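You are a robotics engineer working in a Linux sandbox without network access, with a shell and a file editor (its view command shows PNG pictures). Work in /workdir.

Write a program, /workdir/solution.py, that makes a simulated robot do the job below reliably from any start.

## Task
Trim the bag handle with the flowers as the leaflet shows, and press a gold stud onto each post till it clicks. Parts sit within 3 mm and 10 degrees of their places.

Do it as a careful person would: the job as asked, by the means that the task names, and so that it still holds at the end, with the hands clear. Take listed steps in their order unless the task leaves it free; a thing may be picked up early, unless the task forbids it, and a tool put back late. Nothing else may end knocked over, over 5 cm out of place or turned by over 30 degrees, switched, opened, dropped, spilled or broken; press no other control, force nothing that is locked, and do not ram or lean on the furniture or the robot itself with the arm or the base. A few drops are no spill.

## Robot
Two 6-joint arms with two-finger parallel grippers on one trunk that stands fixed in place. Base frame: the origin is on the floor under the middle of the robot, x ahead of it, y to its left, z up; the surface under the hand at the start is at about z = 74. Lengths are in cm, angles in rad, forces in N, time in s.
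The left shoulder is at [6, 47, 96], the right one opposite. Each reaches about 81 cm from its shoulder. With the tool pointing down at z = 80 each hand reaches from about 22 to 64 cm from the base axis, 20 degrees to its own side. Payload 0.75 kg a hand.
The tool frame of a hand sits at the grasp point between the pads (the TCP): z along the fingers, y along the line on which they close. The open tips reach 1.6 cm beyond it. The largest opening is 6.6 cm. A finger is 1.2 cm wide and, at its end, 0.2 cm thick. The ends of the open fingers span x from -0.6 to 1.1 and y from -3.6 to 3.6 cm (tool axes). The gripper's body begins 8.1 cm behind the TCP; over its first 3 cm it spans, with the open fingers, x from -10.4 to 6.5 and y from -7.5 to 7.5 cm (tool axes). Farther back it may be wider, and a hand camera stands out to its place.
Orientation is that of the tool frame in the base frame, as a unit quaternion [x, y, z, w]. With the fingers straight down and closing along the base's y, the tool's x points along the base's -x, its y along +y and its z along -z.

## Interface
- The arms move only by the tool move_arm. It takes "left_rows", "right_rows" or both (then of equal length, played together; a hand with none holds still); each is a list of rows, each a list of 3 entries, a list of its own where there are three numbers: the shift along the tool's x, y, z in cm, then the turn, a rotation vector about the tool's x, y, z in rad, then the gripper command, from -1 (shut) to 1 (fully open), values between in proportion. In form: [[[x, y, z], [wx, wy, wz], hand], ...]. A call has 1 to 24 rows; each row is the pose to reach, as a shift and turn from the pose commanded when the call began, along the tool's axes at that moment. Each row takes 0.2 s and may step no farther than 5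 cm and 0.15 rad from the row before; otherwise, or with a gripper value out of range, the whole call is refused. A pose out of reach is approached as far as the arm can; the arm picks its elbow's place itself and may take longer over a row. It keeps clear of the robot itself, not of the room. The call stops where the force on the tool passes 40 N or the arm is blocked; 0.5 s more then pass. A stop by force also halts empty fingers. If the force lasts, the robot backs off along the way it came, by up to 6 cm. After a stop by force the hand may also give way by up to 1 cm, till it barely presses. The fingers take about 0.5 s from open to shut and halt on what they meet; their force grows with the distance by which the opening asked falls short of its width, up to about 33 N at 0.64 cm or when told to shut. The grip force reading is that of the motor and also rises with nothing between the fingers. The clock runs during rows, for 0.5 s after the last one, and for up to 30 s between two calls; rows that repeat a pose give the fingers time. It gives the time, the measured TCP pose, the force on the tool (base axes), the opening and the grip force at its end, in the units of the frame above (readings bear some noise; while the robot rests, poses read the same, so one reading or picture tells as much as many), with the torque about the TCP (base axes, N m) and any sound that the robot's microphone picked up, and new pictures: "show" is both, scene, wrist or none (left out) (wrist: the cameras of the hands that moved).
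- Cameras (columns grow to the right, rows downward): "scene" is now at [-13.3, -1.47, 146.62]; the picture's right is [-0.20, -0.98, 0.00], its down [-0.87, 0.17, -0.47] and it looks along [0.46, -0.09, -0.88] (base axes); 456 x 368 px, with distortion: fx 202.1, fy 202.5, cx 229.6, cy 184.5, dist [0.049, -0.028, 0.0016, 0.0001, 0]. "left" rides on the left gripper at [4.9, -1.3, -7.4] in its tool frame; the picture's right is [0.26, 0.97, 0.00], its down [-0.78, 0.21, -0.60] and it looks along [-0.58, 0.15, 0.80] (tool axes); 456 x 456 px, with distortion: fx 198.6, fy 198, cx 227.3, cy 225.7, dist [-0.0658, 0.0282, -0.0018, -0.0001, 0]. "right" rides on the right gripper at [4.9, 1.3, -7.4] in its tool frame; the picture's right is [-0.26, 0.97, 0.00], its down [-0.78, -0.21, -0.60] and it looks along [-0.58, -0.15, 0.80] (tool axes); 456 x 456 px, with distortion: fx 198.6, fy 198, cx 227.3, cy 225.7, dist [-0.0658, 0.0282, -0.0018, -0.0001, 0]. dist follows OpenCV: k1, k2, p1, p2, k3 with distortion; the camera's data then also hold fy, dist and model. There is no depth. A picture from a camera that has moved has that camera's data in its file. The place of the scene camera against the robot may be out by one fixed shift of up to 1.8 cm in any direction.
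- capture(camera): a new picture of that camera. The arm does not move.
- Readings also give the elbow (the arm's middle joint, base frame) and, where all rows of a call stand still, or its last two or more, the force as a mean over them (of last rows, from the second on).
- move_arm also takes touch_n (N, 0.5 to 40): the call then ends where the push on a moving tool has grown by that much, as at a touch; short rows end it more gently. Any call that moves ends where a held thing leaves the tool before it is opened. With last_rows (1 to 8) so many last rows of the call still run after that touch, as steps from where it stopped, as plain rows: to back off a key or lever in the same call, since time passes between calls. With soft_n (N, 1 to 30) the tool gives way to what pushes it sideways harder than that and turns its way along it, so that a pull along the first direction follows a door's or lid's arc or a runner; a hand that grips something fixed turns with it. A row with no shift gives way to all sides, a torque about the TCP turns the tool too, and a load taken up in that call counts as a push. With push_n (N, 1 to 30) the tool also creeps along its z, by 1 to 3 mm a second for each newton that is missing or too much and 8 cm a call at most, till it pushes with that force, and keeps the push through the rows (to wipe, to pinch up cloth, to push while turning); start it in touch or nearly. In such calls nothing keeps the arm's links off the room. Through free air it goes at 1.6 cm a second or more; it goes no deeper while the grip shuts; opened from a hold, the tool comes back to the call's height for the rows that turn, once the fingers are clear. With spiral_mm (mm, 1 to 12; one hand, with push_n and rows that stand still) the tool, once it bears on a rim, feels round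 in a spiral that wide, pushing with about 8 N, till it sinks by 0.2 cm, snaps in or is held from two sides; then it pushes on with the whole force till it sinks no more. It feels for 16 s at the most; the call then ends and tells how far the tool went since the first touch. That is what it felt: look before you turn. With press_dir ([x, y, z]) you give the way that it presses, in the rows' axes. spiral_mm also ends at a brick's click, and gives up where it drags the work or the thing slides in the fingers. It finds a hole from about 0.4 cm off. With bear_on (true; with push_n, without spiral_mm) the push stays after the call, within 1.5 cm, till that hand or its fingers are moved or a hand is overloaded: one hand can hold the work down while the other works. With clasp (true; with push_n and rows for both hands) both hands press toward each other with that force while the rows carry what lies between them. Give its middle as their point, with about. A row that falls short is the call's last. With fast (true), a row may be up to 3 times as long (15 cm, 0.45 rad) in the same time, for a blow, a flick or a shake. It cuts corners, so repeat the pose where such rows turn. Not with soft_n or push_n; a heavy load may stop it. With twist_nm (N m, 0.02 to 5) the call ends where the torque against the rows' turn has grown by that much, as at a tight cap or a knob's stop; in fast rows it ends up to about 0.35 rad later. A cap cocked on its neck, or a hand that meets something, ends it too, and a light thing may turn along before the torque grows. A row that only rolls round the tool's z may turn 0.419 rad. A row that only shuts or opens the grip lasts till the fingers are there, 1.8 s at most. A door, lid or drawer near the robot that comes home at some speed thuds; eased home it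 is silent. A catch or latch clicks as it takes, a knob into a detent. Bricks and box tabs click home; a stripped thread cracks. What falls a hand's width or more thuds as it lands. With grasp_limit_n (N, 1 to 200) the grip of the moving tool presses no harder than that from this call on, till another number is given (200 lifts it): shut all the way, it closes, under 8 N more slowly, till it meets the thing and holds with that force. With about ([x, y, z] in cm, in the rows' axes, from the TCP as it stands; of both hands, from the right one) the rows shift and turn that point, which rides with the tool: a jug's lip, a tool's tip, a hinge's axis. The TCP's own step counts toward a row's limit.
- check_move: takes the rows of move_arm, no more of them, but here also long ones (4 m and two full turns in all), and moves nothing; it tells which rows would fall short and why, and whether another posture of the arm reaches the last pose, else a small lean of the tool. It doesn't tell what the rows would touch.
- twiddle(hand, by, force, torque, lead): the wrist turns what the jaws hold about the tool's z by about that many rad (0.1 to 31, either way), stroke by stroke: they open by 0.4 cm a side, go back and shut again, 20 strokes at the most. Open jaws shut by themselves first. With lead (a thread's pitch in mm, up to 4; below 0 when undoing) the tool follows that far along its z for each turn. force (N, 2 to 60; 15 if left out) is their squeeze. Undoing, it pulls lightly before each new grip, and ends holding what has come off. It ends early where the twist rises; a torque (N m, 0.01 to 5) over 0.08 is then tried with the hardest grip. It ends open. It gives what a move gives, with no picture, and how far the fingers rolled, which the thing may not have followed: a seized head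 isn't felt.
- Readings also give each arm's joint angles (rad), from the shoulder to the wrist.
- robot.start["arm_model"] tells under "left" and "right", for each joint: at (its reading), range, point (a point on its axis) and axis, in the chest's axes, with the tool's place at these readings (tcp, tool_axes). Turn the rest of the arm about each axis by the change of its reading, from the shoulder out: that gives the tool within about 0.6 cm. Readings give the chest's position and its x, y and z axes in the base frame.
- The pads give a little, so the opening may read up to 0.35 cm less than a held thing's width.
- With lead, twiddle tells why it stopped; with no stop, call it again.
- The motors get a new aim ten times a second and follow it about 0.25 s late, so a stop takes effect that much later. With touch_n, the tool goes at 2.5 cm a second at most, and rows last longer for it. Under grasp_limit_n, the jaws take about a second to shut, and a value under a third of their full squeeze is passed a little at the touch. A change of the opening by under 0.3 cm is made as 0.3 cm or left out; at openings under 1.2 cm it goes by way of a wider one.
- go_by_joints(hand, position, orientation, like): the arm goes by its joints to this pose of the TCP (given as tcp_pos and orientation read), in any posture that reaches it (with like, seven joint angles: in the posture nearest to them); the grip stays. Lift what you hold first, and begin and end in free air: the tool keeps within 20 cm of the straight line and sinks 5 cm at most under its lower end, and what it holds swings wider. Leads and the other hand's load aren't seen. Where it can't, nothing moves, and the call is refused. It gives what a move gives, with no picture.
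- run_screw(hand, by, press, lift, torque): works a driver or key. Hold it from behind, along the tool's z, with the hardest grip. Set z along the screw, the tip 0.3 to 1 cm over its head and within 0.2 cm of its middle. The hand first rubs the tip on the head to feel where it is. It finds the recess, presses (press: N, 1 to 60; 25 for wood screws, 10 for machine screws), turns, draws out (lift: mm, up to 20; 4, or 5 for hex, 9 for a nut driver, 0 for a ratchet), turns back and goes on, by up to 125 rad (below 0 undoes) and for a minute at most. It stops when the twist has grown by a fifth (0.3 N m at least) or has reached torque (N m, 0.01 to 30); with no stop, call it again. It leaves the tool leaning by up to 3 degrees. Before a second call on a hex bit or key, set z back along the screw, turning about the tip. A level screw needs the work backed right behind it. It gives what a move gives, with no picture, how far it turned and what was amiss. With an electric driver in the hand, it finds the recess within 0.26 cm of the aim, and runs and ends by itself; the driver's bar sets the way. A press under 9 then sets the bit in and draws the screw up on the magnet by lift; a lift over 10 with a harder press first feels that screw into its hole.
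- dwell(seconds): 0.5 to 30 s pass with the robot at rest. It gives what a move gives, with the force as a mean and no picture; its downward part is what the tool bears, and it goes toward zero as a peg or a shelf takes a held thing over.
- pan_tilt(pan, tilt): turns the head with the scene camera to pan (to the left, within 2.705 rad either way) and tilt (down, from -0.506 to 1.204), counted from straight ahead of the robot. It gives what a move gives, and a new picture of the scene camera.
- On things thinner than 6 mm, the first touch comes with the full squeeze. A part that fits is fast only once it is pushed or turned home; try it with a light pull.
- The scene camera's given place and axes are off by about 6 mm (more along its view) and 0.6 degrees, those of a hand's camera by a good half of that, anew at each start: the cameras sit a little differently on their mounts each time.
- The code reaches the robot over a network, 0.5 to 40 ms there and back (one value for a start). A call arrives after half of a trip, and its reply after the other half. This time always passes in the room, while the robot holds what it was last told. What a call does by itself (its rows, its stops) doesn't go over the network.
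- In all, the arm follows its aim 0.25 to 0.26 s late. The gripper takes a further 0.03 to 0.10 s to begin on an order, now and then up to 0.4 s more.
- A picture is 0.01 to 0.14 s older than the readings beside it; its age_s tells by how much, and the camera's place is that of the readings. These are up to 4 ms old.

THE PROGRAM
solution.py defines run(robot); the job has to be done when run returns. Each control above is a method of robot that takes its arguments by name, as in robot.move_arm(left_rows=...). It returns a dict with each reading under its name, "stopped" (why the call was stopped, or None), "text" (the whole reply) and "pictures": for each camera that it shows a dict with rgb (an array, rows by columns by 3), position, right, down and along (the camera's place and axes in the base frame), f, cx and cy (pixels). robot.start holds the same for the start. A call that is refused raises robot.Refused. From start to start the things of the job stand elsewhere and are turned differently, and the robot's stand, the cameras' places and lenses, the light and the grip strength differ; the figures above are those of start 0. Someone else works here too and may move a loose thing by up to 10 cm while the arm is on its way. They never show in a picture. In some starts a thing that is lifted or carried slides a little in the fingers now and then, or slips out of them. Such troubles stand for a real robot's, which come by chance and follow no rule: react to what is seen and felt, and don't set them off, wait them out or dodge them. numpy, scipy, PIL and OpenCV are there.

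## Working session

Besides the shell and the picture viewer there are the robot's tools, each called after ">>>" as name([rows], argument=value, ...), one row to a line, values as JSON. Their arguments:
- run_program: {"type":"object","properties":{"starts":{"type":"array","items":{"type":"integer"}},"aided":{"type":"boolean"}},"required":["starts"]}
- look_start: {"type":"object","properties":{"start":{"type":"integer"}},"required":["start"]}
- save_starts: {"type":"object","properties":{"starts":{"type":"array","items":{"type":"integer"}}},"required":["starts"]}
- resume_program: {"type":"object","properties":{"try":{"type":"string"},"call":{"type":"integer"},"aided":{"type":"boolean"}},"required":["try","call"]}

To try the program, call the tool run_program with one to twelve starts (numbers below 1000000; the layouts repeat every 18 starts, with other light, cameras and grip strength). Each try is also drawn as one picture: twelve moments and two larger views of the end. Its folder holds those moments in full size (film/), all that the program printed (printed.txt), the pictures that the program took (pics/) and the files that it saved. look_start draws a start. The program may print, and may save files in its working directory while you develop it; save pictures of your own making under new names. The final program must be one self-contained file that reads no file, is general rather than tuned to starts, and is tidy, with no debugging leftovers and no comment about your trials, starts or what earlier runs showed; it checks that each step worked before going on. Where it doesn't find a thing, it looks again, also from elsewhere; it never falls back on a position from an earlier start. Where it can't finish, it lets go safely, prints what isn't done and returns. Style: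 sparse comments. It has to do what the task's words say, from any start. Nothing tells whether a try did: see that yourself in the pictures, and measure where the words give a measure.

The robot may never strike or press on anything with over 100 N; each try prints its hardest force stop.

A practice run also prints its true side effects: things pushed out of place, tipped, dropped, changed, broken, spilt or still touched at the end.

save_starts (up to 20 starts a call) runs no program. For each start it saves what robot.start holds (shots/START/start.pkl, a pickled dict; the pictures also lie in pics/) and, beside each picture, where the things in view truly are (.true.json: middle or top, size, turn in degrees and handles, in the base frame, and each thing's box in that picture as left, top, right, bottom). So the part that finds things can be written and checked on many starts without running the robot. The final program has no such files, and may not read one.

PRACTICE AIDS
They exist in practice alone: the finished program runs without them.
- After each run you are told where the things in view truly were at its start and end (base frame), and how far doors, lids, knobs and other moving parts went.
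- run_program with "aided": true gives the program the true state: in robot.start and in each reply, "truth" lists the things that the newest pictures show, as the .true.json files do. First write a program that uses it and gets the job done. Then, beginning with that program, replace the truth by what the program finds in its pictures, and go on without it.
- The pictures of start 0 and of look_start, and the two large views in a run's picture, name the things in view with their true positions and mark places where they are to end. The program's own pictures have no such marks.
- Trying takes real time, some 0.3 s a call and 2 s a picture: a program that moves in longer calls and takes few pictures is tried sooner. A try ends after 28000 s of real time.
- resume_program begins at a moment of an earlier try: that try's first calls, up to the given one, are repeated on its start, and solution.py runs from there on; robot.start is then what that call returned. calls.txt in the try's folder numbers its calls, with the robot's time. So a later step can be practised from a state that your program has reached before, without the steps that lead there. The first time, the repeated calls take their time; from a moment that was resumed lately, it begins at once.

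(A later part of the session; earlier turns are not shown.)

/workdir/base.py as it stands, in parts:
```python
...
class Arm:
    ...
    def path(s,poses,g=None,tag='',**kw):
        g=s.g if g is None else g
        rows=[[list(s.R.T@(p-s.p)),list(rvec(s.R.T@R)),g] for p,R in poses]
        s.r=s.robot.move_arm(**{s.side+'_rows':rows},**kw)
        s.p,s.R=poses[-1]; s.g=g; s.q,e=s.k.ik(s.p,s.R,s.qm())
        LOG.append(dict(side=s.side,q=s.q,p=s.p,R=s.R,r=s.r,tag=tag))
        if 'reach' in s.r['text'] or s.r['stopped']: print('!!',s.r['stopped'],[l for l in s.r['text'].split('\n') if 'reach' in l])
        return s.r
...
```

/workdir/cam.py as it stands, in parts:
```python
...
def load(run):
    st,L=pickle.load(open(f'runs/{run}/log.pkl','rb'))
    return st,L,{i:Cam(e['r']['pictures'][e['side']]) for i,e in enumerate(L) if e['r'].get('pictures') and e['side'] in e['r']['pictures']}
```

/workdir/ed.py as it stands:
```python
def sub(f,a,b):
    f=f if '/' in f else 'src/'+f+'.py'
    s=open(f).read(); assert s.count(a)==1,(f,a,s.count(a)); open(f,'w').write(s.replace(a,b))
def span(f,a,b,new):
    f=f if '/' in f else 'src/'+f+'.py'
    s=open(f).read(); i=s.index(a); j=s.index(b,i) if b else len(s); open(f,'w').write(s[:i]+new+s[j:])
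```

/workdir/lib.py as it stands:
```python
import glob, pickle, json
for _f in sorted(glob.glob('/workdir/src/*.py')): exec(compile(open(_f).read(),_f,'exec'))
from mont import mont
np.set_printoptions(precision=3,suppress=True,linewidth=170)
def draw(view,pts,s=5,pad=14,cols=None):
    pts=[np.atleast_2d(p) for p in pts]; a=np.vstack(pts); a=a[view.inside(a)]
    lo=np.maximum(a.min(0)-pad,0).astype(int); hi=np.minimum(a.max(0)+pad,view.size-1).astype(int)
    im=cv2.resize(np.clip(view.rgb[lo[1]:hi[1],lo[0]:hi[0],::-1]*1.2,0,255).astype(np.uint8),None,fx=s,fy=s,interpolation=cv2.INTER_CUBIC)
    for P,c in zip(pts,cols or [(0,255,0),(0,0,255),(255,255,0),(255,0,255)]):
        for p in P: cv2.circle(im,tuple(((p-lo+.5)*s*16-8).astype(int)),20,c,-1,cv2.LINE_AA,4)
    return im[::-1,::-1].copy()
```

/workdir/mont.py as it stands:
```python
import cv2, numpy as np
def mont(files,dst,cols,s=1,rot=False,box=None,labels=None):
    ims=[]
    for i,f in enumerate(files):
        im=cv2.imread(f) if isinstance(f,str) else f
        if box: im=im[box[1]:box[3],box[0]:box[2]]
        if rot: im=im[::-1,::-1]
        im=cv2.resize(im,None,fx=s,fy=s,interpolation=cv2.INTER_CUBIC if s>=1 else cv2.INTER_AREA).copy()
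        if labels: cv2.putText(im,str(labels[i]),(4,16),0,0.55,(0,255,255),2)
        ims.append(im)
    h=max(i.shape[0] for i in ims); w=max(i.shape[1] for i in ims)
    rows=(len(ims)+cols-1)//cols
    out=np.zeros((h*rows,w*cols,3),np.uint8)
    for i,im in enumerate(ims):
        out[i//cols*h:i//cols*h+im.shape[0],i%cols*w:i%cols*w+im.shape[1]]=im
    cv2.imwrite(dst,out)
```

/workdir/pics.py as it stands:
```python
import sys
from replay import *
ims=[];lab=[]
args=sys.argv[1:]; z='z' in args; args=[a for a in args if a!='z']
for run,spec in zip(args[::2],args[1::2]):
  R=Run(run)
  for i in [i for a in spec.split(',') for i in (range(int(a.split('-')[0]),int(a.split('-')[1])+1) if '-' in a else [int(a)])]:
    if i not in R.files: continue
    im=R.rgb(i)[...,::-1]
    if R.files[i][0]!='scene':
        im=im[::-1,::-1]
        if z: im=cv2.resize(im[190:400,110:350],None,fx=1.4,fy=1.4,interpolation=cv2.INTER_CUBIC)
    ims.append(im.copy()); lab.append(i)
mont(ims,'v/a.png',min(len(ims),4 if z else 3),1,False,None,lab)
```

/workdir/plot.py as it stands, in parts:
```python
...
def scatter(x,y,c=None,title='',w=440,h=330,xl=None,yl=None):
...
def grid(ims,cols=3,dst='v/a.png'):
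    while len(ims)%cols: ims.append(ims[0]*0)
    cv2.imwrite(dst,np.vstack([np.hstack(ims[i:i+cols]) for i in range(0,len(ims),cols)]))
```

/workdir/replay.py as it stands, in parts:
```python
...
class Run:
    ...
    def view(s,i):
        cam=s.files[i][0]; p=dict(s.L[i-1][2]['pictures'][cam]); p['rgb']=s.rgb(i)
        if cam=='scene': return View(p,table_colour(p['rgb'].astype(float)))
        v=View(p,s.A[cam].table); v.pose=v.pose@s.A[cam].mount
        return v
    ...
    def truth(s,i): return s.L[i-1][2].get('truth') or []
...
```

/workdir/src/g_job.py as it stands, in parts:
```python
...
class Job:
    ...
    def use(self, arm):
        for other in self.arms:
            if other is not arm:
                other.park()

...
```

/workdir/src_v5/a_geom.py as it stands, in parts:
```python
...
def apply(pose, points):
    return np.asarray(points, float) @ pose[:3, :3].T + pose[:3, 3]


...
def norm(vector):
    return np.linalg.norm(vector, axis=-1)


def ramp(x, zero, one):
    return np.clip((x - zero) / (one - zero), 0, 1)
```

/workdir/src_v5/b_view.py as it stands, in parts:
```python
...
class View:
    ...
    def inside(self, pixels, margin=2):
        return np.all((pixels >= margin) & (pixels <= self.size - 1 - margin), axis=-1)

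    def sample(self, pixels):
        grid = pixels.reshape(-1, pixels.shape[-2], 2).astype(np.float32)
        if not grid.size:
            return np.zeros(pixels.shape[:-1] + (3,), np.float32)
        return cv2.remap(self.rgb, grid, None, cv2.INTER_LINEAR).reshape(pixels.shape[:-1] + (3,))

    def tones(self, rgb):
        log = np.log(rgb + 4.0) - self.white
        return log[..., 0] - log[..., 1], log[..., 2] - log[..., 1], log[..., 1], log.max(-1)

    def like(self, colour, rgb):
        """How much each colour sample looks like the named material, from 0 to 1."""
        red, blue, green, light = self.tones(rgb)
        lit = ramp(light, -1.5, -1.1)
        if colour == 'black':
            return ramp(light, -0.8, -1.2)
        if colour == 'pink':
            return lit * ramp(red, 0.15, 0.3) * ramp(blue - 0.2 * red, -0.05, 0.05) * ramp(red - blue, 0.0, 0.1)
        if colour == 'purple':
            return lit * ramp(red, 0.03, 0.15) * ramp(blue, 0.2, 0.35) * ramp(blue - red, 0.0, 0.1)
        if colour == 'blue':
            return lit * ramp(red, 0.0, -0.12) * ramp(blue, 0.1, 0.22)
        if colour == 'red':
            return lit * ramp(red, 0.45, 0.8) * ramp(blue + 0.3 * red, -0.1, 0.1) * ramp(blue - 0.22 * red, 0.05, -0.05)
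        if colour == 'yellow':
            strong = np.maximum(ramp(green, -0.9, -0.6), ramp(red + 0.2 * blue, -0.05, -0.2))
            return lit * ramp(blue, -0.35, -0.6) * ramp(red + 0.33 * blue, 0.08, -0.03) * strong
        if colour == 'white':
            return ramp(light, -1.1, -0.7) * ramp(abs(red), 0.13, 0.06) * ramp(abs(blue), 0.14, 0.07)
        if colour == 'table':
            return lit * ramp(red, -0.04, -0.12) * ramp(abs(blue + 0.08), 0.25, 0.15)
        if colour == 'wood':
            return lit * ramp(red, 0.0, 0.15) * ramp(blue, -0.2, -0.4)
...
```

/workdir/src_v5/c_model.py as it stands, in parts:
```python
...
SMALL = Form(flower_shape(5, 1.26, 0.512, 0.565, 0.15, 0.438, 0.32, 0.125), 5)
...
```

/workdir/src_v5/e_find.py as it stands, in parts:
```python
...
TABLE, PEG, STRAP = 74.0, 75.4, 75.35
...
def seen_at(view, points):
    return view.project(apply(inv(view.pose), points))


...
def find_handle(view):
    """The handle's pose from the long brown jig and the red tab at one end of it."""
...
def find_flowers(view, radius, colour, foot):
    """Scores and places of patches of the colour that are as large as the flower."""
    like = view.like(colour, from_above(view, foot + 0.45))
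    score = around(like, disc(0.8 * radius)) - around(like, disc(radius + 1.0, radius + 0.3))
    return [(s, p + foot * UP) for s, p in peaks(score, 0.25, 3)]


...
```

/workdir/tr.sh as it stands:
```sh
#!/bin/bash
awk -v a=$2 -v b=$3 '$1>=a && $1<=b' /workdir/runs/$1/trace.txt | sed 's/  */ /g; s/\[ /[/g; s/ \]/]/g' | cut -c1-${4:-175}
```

```bash
cd /workdir && ./tr.sh 026_start30 160 232 | grep -v hndl | head -120
```

```text
160 part SMALL yellow sh 0.62 [54.46 7.67 76.57] d [-0. 0.03 0.01 -0.47 -0.42 0.41] T(54.3 7.6 76.4 y54 t1)
161 part SMALL yellow sh 0.64 [54.47 7.74 76.38] d [-0. -0. 0.01 -0.26 -0.49 0.13] T(54.3 7.6 76.2 y54 t1)
163 part SMALL yellow sh 0.95 [54.5 7.43 75.89] d [0.07 0.11 -0.01 -0.03 -0.49 -0.28] T(54.5 7.5 75.7 y54 t1)
163 is_on_post True 0.2
163 MOUNT the small red flower 2
163 TAKE the small red flower 2
163 choose left tilt 0.50 strain 0.43 [54.39 2.3 75.66]
164 SNAG the small red flower has moved
164 RECOVER
164 TAKE the small red flower 2
164 SEARCH the small red flower
166 fallen [40.8 -7.4 74.5] SMALL 0.89 t4 y-29 z74.4 | SMALL_OVER 0.80 t33 y42 z74.2 | T(40.8 -6.2 75.4 y-100 t0)
172 fallen [40.8 -7.4 74.5] SMALL 0.91 t2 y-29 z74.3 | SMALL_OVER 0.84 t31 y42 z74.3 | T(40.8 -6.2 75.4 y-100 t0)
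174 fallen [43.2 -8.2 74.33] SMALL 0.46 t27 y41 z75.1 | SMALL_OVER 0.41 t33 y-32 z74.5 | T(40.8 -6.2 75.4 y-100 t0)
174 found SMALL [42.24 -7.08 75.14] y-30
174 choose right tilt -0.30 strain 0.51 relay [30.6 -13. 74.]
177 part SMALL red sh 0.70 [40.46 -6.73 74.22] d [-0.34 0.12 -1.21 -0.13 0.1 -9.73] T(40.8 -6.2 75.4 y-100 t0)
177 part SMALL pink sh 0.92 [46.68 -11.63 74.78] d [-0.15 -0.03 0.79 0.63 -0.46 -0.5] T(46.7 -10.6 75.4 y-49 t0)
177 choose right tilt -0.45 strain 0.49 relay [30.6 -13. 74.]
178 part SMALL red sh 0.64 [40.86 -6.5 74.6] d [0.09 0.48 0.34 1.16 -0.43 1.48] T(40.8 -6.2 75.4 y-100 t0)
179 part SMALL red sh 0.44 [40.86 -6.27 74.63] d [-0.11 0.2 -0.07 0.11 -0.36 -0.8] T(40.8 -6.2 75.4 y-100 t0)
180 part SMALL red sh 0.43 [40.83 -6.26 74.73] d [-0.07 0.02 0.08 0.4 -0.29 -0.99] T(40.8 -6.2 75.4 y-100 t0)
181 part SMALL red sh 0.41 [40.82 -6.3 74.87] d [-0.04 -0. 0.14 0.41 -0.35 -0.2] T(40.8 -6.2 75.4 y-100 t0)
182 part SMALL red sh 0.39 [40.83 -6.24 74.77] d [0.02 0.02 -0.11 -0.09 -0.17 0.21] T(40.8 -6.2 75.4 y-100 t0)
184 part SMALL red sh 0.29 [40.95 -6.3 77.89] d [0.17 0.22 -0.12 -0.96 -0.45 -1.36] T(40.9 -6.3 78.7 y-102 t2)
184 opening 3.01
184 LAY_DOWN
185 part SMALL red sh 0.32 [30.84 -13.25 77.79] d [0.18 0.13 -0.14 -0.9 -0.08 -3.45] T(30.4 -12.5 77.4 y-149 t28)
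185 clear True [30.6 -13. 74.]
189 TAKE the small red flower 2
189 choose left tilt 0.50 strain 0.37 [54.39 2.3 75.66]
191 SNAG the small red flower has moved
191 RECOVER
191 TAKE the small red flower 2
191 SEARCH the small red flower
193 fallen [30.4 -14.2 74.5] SMALL 0.85 t2 y-5 z73.1 | SMALL_OVER 0.84 t32 y-5 z73.1 | T(30.2 -12.5 74.0 y-149 t0)
201 fallen [30.4 -14.2 74.5] SMALL 0.84 t3 y-5 z73.2 | SMALL_OVER 0.81 t33 y-4 z73.3 | T(30.2 -12.5 74.0 y-149 t0)
208 fallen [30.4 -14.2 74.5] SMALL 0.86 t2 y-5 z73.2 | SMALL_OVER 0.83 t29 y-4 z73.2 | T(30.2 -12.5 74.0 y-149 t0)
215 fallen [29.4 -15.4 74.5] SMALL 0.43 t17 y-6 z74.3 | SMALL_OVER 0.39 t33 y-5 z74.2 | T(30.2 -12.5 74.0 y-149 t0)
```

View /workdir/runs/026_start30/film.png

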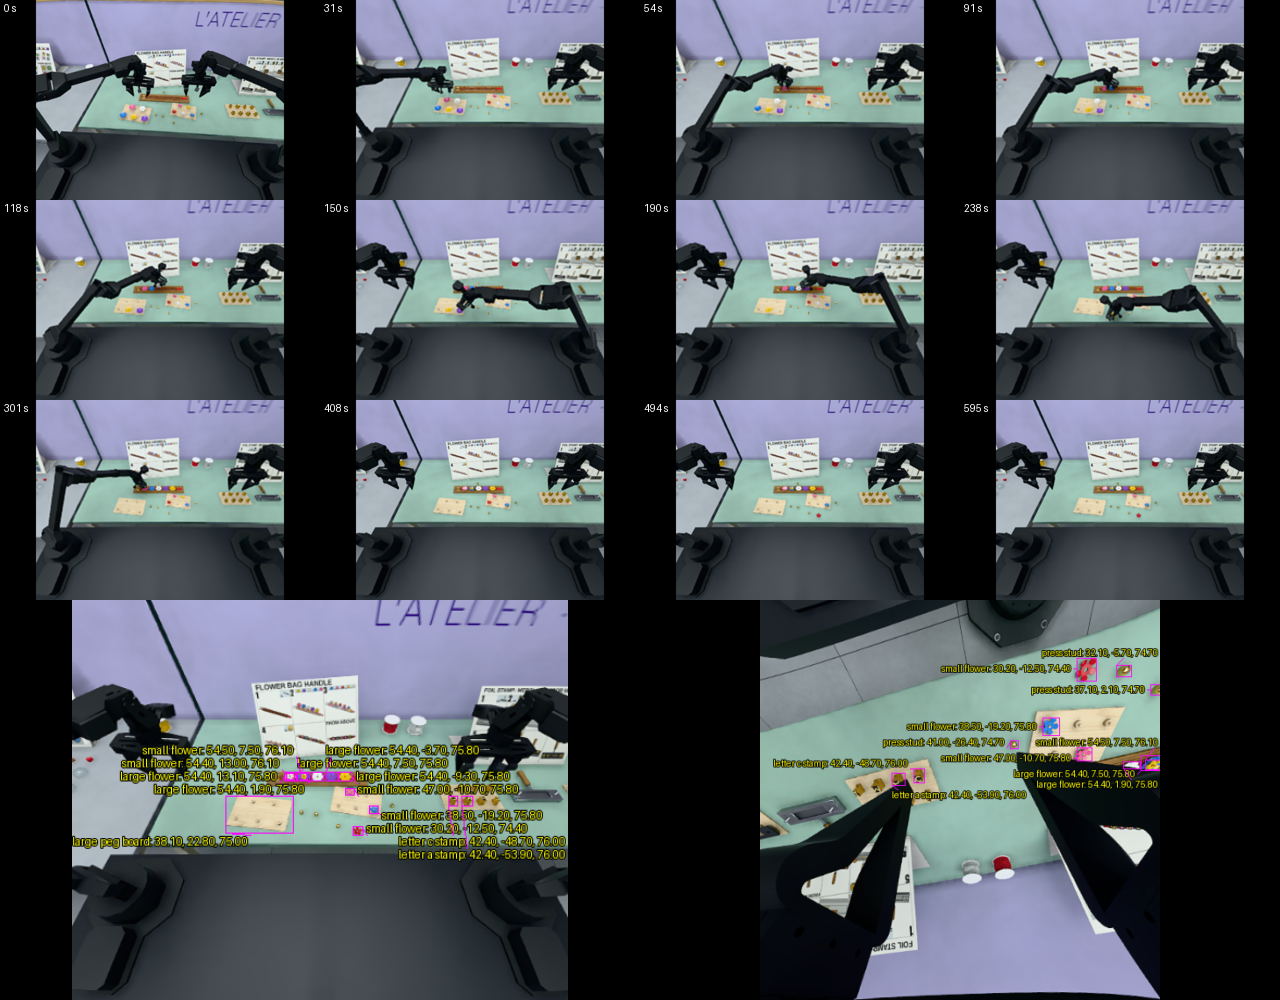

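```bash
cd /workdir && cat replay.py; python3 pics.py 026_start30 164,166,167,179,191,194
```

```text
from lib import *
from PIL import Image
class Fake:
    def __init__(s,st): s.start=st
class Run:
    def __init__(s,run):
        s.dir=f'/workdir/runs/{run}'
        s.st,s.L,s.F=pickle.load(open(s.dir+'/log.pkl','rb'))
        s.A={k:Arm(Fake(s.st),k) for k in ('left','right')}
        files=sorted(f for f in glob.glob(s.dir+'/pics/*.png') if not f.split('/')[-1].startswith('000_'))
        s.files={}; k=0
        for i,(n,kw,r) in enumerate(s.L):
            for cam in r.get('pictures') or {}:
                while k<len(files) and cam not in files[k]: k+=1
                if k<len(files): s.files[i+1]=(cam,files[k]); k+=1
    def rgb(s,i): return np.array(Image.open(s.files[i][1]).convert('RGB'))
    def view(s,i):
        cam=s.files[i][0]; p=dict(s.L[i-1][2]['pictures'][cam]); p['rgb']=s.rgb(i)
        if cam=='scene': return View(p,table_colour(p['rgb'].astype(float)))
        v=View(p,s.A[cam].table); v.pose=v.pose@s.A[cam].mount
        return v
    def fits(s,i,kind=None): return [f for f in s.F if f[0]==i and kind in (None,f[1])]
    def truth(s,i): return s.L[i-1][2].get('truth') or []
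def overlay(fit,s=3):
    good=[];bad=[]
    for p in fit.pieces:
        pts,n,fo,w=p.measure(fit.view,fit.pose@p.pose,2); px=fit.pixels(fit.pose@p.pose,pts)
        ok=(w>.1)&(abs(fo)<1); good.append(px[ok]); bad.append(px[~ok])
    return draw(fit.view,[np.vstack(good),np.vstack(bad)],s=s)
DEG=np.array([1,1,1,57.3,57.3,57.3])
```

View /workdir/v/a.png

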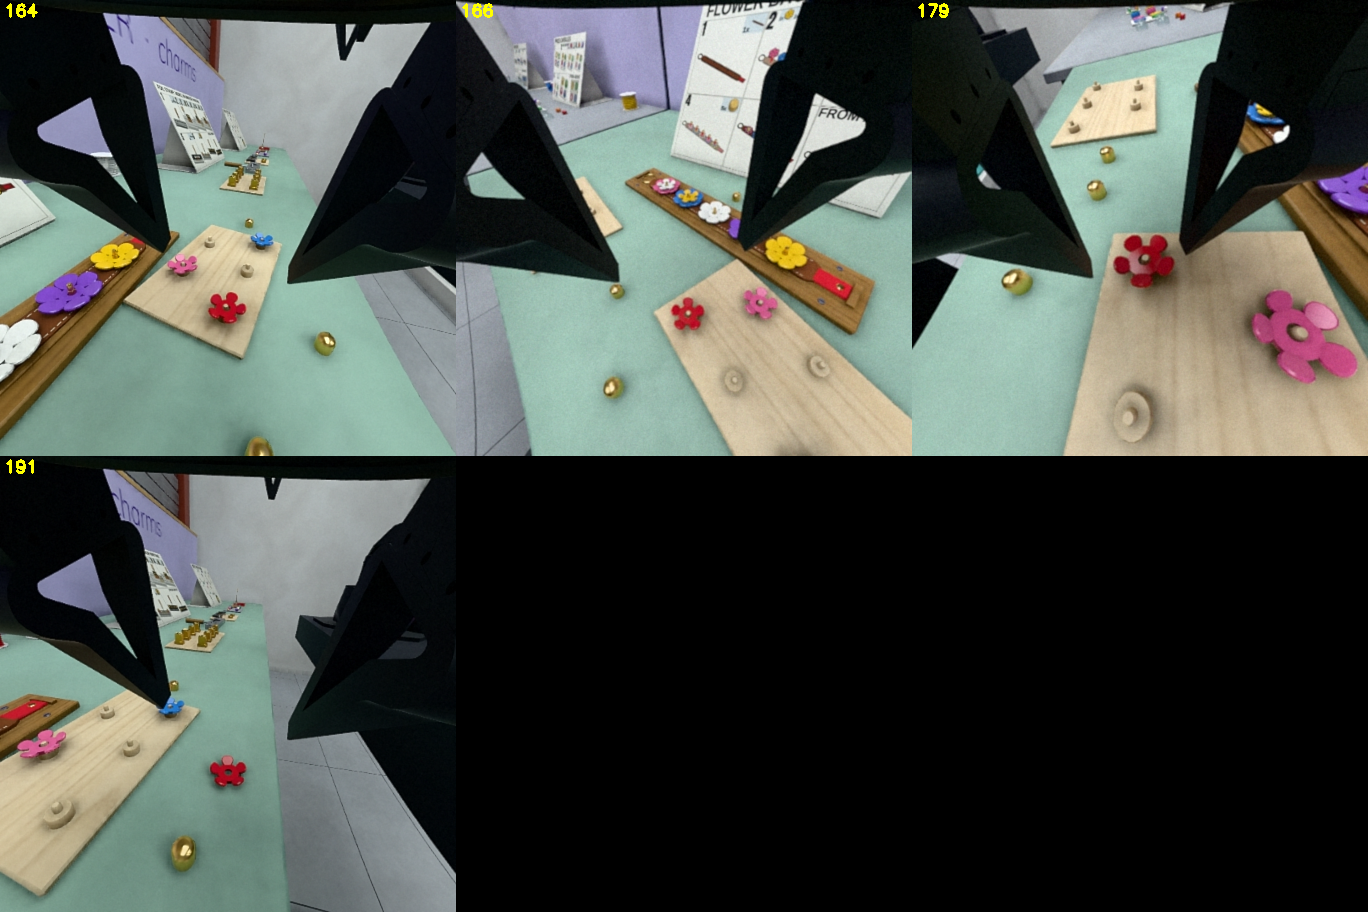

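```bash
cd /workdir && cat lib.py | head -30; cat > t_colset.py <<'E'
from replay import *
import sys
data=[]
for run in sorted(glob.glob('runs/02[3-9]_*')):
    run=run[5:]
    try: R=Run(run)
    except Exception as e: print(run,e); continue
    cache={}
    for f in R.F:
        if f[1]!='part' or f[3][1]=='gold' or f[0] not in R.files or R.files[f[0]][0]=='scene': continue
        i=f[0]; name,colour=f[3][:2]; place=f[4]
        if name not in('LARGE','SMALL'): continue
        ts=[t for t in R.truth(i) if t['name']==name.lower()+' flower' and norm(np.array(t['centre'])-place[:3,3]-(0,0,.4))<1.6]
        if not ts: continue
        if i not in cache: cache={i:R.view(i)}
        v=cache[i]; form=globals()[name]
        pts=np.vstack([0.5*(form.shape[:-1].mean(1)[:,None]+form.shape[:-1,32:][:,::8]).reshape(-1,3)])
        px=seen_at(v,apply(place,pts)); ok=v.inside(px)
        rgb=v.sample(px)[ok]
        data.append((run,R.files[i][0],i,name,colour,rgb,v.white))
pickle.dump(data,open('colset.pkl','wb')); print(len(data))
E
python3 t_colset.py
python3 - <<'E'
import sys; sys.path.insert(0,'/workdir')
from replay import *
R=Run('026_start30')
for i,(x,y) in ((164,(227,307)),(191,(227,316)),(179,(232,260))):
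    v=R.view(i); im=R.rgb(i)[::-1,::-1]
    p=im[y-20:y+20,x-20:x+20].reshape(-1,3).astype(np.float32); p=p[p[:,0]>2.5*p[:,1]]
    print(i,np.median(p,0),[np.percentile(t,[10,50,90]).round(2) for t in v.tones(p)],v.like('red',p).mean(), np.exp(v.white)-4)
E
```

```text
import glob, pickle, json
for _f in sorted(glob.glob('/workdir/src/*.py')): exec(compile(open(_f).read(),_f,'exec'))
from mont import mont
np.set_printoptions(precision=3,suppress=True,linewidth=170)
def draw(view,pts,s=5,pad=14,cols=None):
    pts=[np.atleast_2d(p) for p in pts]; a=np.vstack(pts); a=a[view.inside(a)]
    lo=np.maximum(a.min(0)-pad,0).astype(int); hi=np.minimum(a.max(0)+pad,view.size-1).astype(int)
    im=cv2.resize(np.clip(view.rgb[lo[1]:hi[1],lo[0]:hi[0],::-1]*1.2,0,255).astype(np.uint8),None,fx=s,fy=s,interpolation=cv2.INTER_CUBIC)
    for P,c in zip(pts,cols or [(0,255,0),(0,0,255),(255,255,0),(255,0,255)]):
        for p in P: cv2.circle(im,tuple(((p-lo+.5)*s*16-8).astype(int)),20,c,-1,cv2.LINE_AA,4)
    return im[::-1,::-1].copy()
5174
164 [171.  16.  32.] [array([1.22, 2.22, 2.76]), array([-0.05,  0.63,  1.07]), array([-2.83, -2.32, -1.51]), array([-0.35, -0.1 , -0.04])] 0.34449204397403616 [189.949 199.    195.487]
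191 [158.   9.  29.] [array([1.29, 2.54, 2.93]), array([0.14, 0.86, 1.22]), array([-3.12, -2.75, -1.82]), array([-0.62, -0.18, -0.11])] 0.23879820680779126 [189.949 199.    195.487]
179 [128.   8.  21.] [array([1.21, 2.41, 3.39]), array([0.01, 0.73, 1.53]), array([-3.57, -2.7 , -1.63]), array([-0.47, -0.27, -0.14])] 0.29124942560086664 [169.597 174.    172.964]
```

```bash
cd /workdir && cat > t_colrep.py <<'E'
from lib import *
import collections,sys
data=pickle.load(open('colset.pkl','rb'))
class V(View):
    def __init__(s,w): s.white=w
G=collections.defaultdict(list)
for run,cam,i,name,colour,rgb,white in data:
    v=V(white); keep=v.tones(rgb)[3]>-1.4
    if keep.sum()>5: G[colour,run,cam].append((rgb[keep],white))
names=('pink','purple','blue','red','yellow','white')
for c in names:
    rows=[]
    for (colour,run,cam),items in G.items():
        if colour!=c: continue
        rgb=np.vstack([r for r,_ in items]); v=V(items[0][1]); t=v.tones(rgb)
        rows.append((v.like(c,rgb).mean(),run[1:]+' '+cam[0],[round(float(np.median(x)),2) for x in t],max((round(float(v.like(o,rgb).mean()),2),o) for o in names if o!=c)))
    rows.sort()
    print(c,len(rows),'median %.2f'%np.median([r[0] for r in rows]),'worst other',max(r[3] for r in rows))
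    for r in rows[:4]+rows[-1:]: print('   %.2f'%r[0],*r[1:])
    T=np.array([r[2] for r in rows]); print('   range',T.min(0),T.max(0))
if len(sys.argv)>1:
    import matplotlib; matplotlib.use('Agg'); import matplotlib.pyplot as plt
    plt.figure(figsize=(12,9))
    for (colour,run,cam),items in G.items():
        rgb=np.vstack([r for r,_ in items]); rgb=rgb[np.random.permutation(len(rgb))[:120]]; t=V(items[0][1]).tones(rgb)
        plt.scatter(t[0],t[1],s=2,c={'white':'grey','yellow':'orange','pink':'hotpink'}.get(colour,colour))
    plt.grid(); plt.savefig('v/b.png',dpi=80)
E
python3 t_colrep.py p 2>&1 | tail -50
```

```text
pink 49 median 0.97 worst other (0.06, 'white')
   0.85 24_start1 l [0.93, 0.51, -1.02, -0.11] (0.05, 'yellow')
   0.89 24_start3 r [0.73, 0.34, -0.58, 0.16] (0.0, 'yellow')
   0.91 26_start33 l [0.85, 0.44, -0.99, -0.19] (0.06, 'white')
   0.93 26_start32 l [0.95, 0.52, -1.27, -0.28] (0.04, 'white')
   1.00 26_start30 r [0.85, 0.45, -0.71, 0.15] (0.0, 'yellow')
   range [ 0.71  0.33 -1.54 -0.45] [ 1.09  0.62 -0.48  0.22]
purple 29 median 0.95 worst other (0.2, 'pink')
   0.11 24_start1 r [0.18, -0.08, -0.62, -0.32] (0.15, 'white')
   0.71 26_start35 l [0.73, 1.0, -1.2, -0.2] (0.2, 'pink')
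   0.83 24_start7 l [0.73, 1.16, -1.49, -0.34] (0.08, 'yellow')
   0.89 25_start9 r [0.75, 1.12, -1.3, -0.17] (0.07, 'pink')
   1.00 26_start35 r [0.56, 0.97, -1.21, -0.3] (0.0, 'yellow')
   range [ 0.18 -0.08 -1.75 -0.51] [ 0.84  1.25 -0.62  0.21]
blue 49 median 0.96 worst other (0.07, 'yellow')
   0.89 24_start1 l [-1.22, 0.57, -0.75, -0.19] (0.03, 'yellow')
   0.90 25_start9 l [-1.25, 0.57, -0.85, -0.28] (0.05, 'yellow')
   0.90 26_start33 l [-0.92, 0.54, -0.85, -0.32] (0.07, 'yellow')
   0.92 26_start29 r [-0.78, 0.5, -0.47, 0.05] (0.04, 'yellow')
   1.00 26_start30 r [-1.1, 0.54, -0.37, 0.17] (0.0, 'yellow')
   range [-1.36  0.5  -0.94 -0.4 ] [-0.73  0.62 -0.3   0.29]
red 36 median 0.39 worst other (0.86, 'pink')
   0.18 25_start8 r [2.36, 0.66, -2.57, -0.2] (0.86, 'pink')
   0.20 25_start7 l [2.42, 0.79, -2.94, -0.56] (0.83, 'pink')
   0.20 24_start7 l [2.51, 0.82, -3.0, -0.58] (0.84, 'pink')
   0.22 26_start30 r [2.42, 0.79, -2.74, -0.33] (0.77, 'pink')
   0.82 24_start2 r [1.58, 0.24, -1.63, -0.07] (0.24, 'pink')
   range [ 1.41  0.09 -3.   -0.58] [ 2.51  0.82 -1.48  0.2 ]
yellow 49 median 0.95 worst other (0.24, 'white')
   0.30 24_start1 r [0.11, -0.09, -0.4, -0.25] (0.24, 'white')
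   0.66 24_start1 l [0.21, -1.7, -0.38, -0.18] (0.11, 'pink')
   0.85 23_start10 r [0.25, -1.1, 0.34, 0.59] (0.0, 'white')
   0.86 24_start3 r [0.22, -1.84, -0.32, -0.08] (0.08, 'blue')
   1.00 24_start6 l [0.22, -2.83, -0.27, -0.05] (0.0, 'white')
   range [ 0.11 -3.04 -0.59 -0.38] [ 0.27 -0.09  0.34  0.59]
white 43 median 0.96 worst other (0.25, 'yellow')
   0.41 24_start1 r [0.03, -0.04, -0.32, -0.22] (0.25, 'yellow')
   0.62 24_start1 l [-0.0, -0.0, -0.31, -0.25] (0.07, 'pink')
   0.86 26_start32 r [0.0, 0.01, -0.18, -0.14] (0.04, 'red')
   0.87 25_start10 r [0.06, 0.05, 0.26, 0.33] (0.01, 'red')
   1.00 26_start35 r [0.0, 0.01, -0.18, -0.18] (0.0, 'yellow')
   range [ 0.   -0.04 -0.38 -0.37] [0.06 0.05 0.32 0.38]
Traceback (most recent call last):
  File "/workdir/t_colrep.py", line 22, in <module>
    import matplotlib; matplotlib.use('Agg'); import matplotlib.pyplot as plt
    ^^^^^^^^^^^^^^^^^
ModuleNotFoundError: No module named 'matplotlib'
```

```bash
cd /workdir && cat > t_hue.py <<'E'
from lib import *
import collections
data=pickle.load(open('colset.pkl','rb'))
class V(View):
    def __init__(s,w): s.white=w
G=collections.defaultdict(list)
for run,cam,i,name,colour,rgb,white in data:
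    if colour not in('red','pink'): continue
    r,b,g,l=V(white).tones(rgb); k=(l>-1.3)&(r>.3)
    G[colour,run,cam].append(np.c_[r,b,np.exp(b-r)-.25-.75*np.exp(-r)][k])
for c in('red','pink'):
    P=np.array([np.percentile(np.vstack(v)[:,2],[5,25,50,75,95]) for k,v in G.items() if k[0]==c and len(np.vstack(v))>50])
    print(c,len(P),'min',P.min(0),'max',P.max(0))
E
python3 t_hue.py
```

```text
red 26 min [-0.269 -0.188 -0.173 -0.156 -0.113] max [-0.16  -0.129 -0.116 -0.077 -0.028]
pink 43 min [0.032 0.064 0.079 0.087 0.099] max [0.09  0.111 0.13  0.181 0.231]
```

```bash
cd /workdir && cat t_surv.py; python3 t_surv.py > /tmp/surv_old.txt 2>&1; python3 - <<'E'
from ed import *
sub('b_view','''        if colour == 'pink':
            return lit * ramp(red, 0.15, 0.3) * ramp(blue - 0.2 * red, -0.05, 0.05) * ramp(red - blue, 0.0, 0.1)
''','''        if colour in ('pink', 'red'):
            rosy = (np.exp(blue) - 0.75) / np.exp(red) - 0.25
            if colour == 'pink':
                return lit * ramp(red, 0.15, 0.3) * ramp(rosy, -0.04, 0.03) * ramp(red - blue, 0.0, 0.1)
            return lit * ramp(red, 0.45, 0.8) * ramp(rosy, 0.0, -0.07) * ramp(blue + 0.3 * red, -0.1, 0.1)
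''')
sub('b_view','''        if colour == 'red':
            return lit * ramp(red, 0.45, 0.8) * ramp(blue + 0.3 * red, -0.1, 0.1) * ramp(blue - 0.22 * red, 0.05, -0.05)
''','')
E
python3 t_colrep.py | grep -A6 -E '^(pink|red)'; python3 t_surv.py > /tmp/surv_new.txt 2>&1; diff /tmp/surv_old.txt /tmp/surv_new.txt | head -40; tail -30 /tmp/surv_new.txt
```

```text
from replay import *
import sys
for run in sys.argv[1:]:
    try: R=Run(run)
    except Exception as e: print(run,'x',e); continue
    i=[k for k,f in R.files.items() if f[0]=='scene'][0]
    v=R.view(i); h=find_handle(v)
    T=R.truth(i)+R.st.get('truth',[])
    S=np.unique(np.round([t['centre'][:2] for t in T if t['name']=='press stud'],0),axis=0)
    f=find_studs(v,h,TABLE,False)
    print(run,len(S),' '.join('%.2f%s'%(s,'' if len(S) and norm(S-p[:2]).min()<3 else '?(%d,%d)'%tuple(p[:2])) for s,p in f[:9]))
pink 49 median 0.96 worst other (0.06, 'white')
   0.85 24_start1 l [0.93, 0.51, -1.02, -0.11] (0.05, 'yellow')
   0.89 24_start3 r [0.73, 0.34, -0.58, 0.16] (0.0, 'yellow')
   0.90 26_start33 l [0.85, 0.44, -0.99, -0.19] (0.06, 'white')
   0.93 26_start32 l [0.95, 0.52, -1.27, -0.28] (0.04, 'white')
   1.00 26_start30 r [0.85, 0.45, -0.71, 0.15] (0.0, 'yellow')
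   range [ 0.71  0.33 -1.54 -0.45] [ 1.09  0.62 -0.48  0.22]
--
red 36 median 0.92 worst other (0.05, 'yellow')
   0.73 26_start18 r [1.41, 0.09, -1.48, -0.05] (0.04, 'yellow')
   0.80 25_start9 l [2.14, 0.52, -2.44, -0.27] (0.01, 'yellow')
   0.81 26_start32 r [1.42, 0.16, -1.87, -0.31] (0.05, 'yellow')
   0.81 23_start0 l [2.21, 0.55, -2.39, -0.2] (0.01, 'pink')
   1.00 26_start34 r [1.82, 0.37, -1.76, 0.08] (0.0, 'yellow')
   range [ 1.41  0.09 -3.   -0.58] [ 2.51  0.82 -1.48  0.2 ]
```

```bash
cd /workdir && cat > t_survf.py <<'E'
from replay import *
import sys
for run in sorted(glob.glob('runs/02[3-9]_*')):
    run=run[5:]
    try: R=Run(run)
    except Exception as e: continue
    i=[k for k,f in R.files.items() if f[0]=='scene'][0]
    v=R.view(i); h=find_handle(v)
    out=[]
    for c in ('red','pink'):
        f=find_flowers(v,SMALL.radius,c,PEG)
        out.append(c+' '+' '.join('%.2f(%d,%d)'%(s,*p[:2]) for s,p in f[:4]))
    print(run,' | '.join(out))
E
python3 t_survf.py
```

```text
023_start0 red 0.61(84,-32) 0.57(54,-14) 0.51(40,-10) | pink 0.93(40,27) 0.51(47,-13)
023_start1 red 0.73(33,-19) 0.65(47,-16) 0.59(80,-36) 0.58(81,-33) | pink 0.82(34,25) 0.45(40,-22)
023_start10 red 0.54(57,-17) 0.47(41,-10) | pink 0.90(46,27) 0.26(47,-14)
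023_start13 red 0.64(34,-5) 0.63(48,-4) 0.60(80,-23) 0.55(81,-20) | pink 0.87(41,36) 0.38(41,-8)
024_start1 red 0.72(33,-19) 0.60(48,-16) 0.59(81,-33) 0.58(80,-36) | pink 0.85(34,25) 0.41(40,-22)
024_start2 red 0.45(43,-12) 0.45(59,-10) | pink 0.97(48,34) 0.28(50,-16)
024_start3 red 0.79(58,-3) 0.55(44,-1) | pink 0.91(48,36) 0.40(50,-5)
024_start5 red 0.63(30,-15) 0.59(48,-20) 0.58(81,-40) 0.53(79,-37) | pink 0.92(36,22) 0.31(37,-18)
024_start6 red 0.76(28,-11) 0.58(81,-31) 0.58(48,-13) 0.56(80,-33) | pink 0.91(40,25) 0.33(34,-15)
024_start7 red 0.84(48,-13) 0.73(32,-11) 0.59(81,-30) 0.58(80,-33) | pink 0.95(36,25) 0.48(39,-13)
025_start1 red 0.66(33,-19) 0.63(48,-16) 0.59(81,-33) 0.58(80,-36) | pink 0.86(34,25) 0.46(40,-22)
025_start10 red 0.52(57,-17) 0.50(41,-10) | pink 0.90(46,27) 0.32(47,-14)
025_start3 red 0.84(58,-3) 0.57(44,-1) | pink 0.92(48,36) 0.34(50,-5)
025_start7 red 0.71(48,-13) 0.71(32,-11) 0.56(81,-30) 0.56(80,-33) | pink 0.95(36,25) 0.49(39,-13)
025_start8 red 0.76(46,-13) 0.69(31,-14) 0.59(79,-30) 0.57(77,-32) | pink 0.88(39,17) 0.55(37,-19)
025_start9 red 0.76(61,-9) 0.67(44,-9) | pink 0.82(50,34) 0.52(50,-14)
026_start18 red 0.52(83,-29) 0.48(53,-13) 0.44(84,-32) 0.37(39,-9) | pink 0.90(39,28) 0.40(46,-12)
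026_start22 red 0.71(59,-24) 0.70(40,-24) | pink 0.89(47,16) 0.26(47,-26)
026_start29 red 0.63(37,-3) 0.61(56,-5) | pink 0.96(49,32)
026_start30 red 0.74(53,-14) 0.66(40,-5) 0.54(83,-32) | pink 0.87(42,25) 0.56(46,-10)
026_start31 red 0.66(45,-4) 0.61(32,-5) 0.57(77,-23) 0.52(75,-21) | pink 0.95(38,35) 0.55(38,-9)
026_start32 red 0.71(58,-13) 0.69(41,-13) | pink 0.86(50,23) 0.61(48,-16)
026_start33 red 0.95(84,-30) 0.41(35,-14) 0.35(54,-13) | pink 0.95(43,17) 0.42(41,-18)
026_start34 red 0.79(46,-11) 0.71(31,-8) 0.58(79,-28) 0.56(78,-30) | pink 0.92(38,30) 0.47(37,-11) 0.30(84,0)
026_start35 red 0.79(29,-10) 0.63(47,-8) 0.59(80,-28) 0.58(80,-25) | pink 0.90(34,29) 0.41(36,-14)
```

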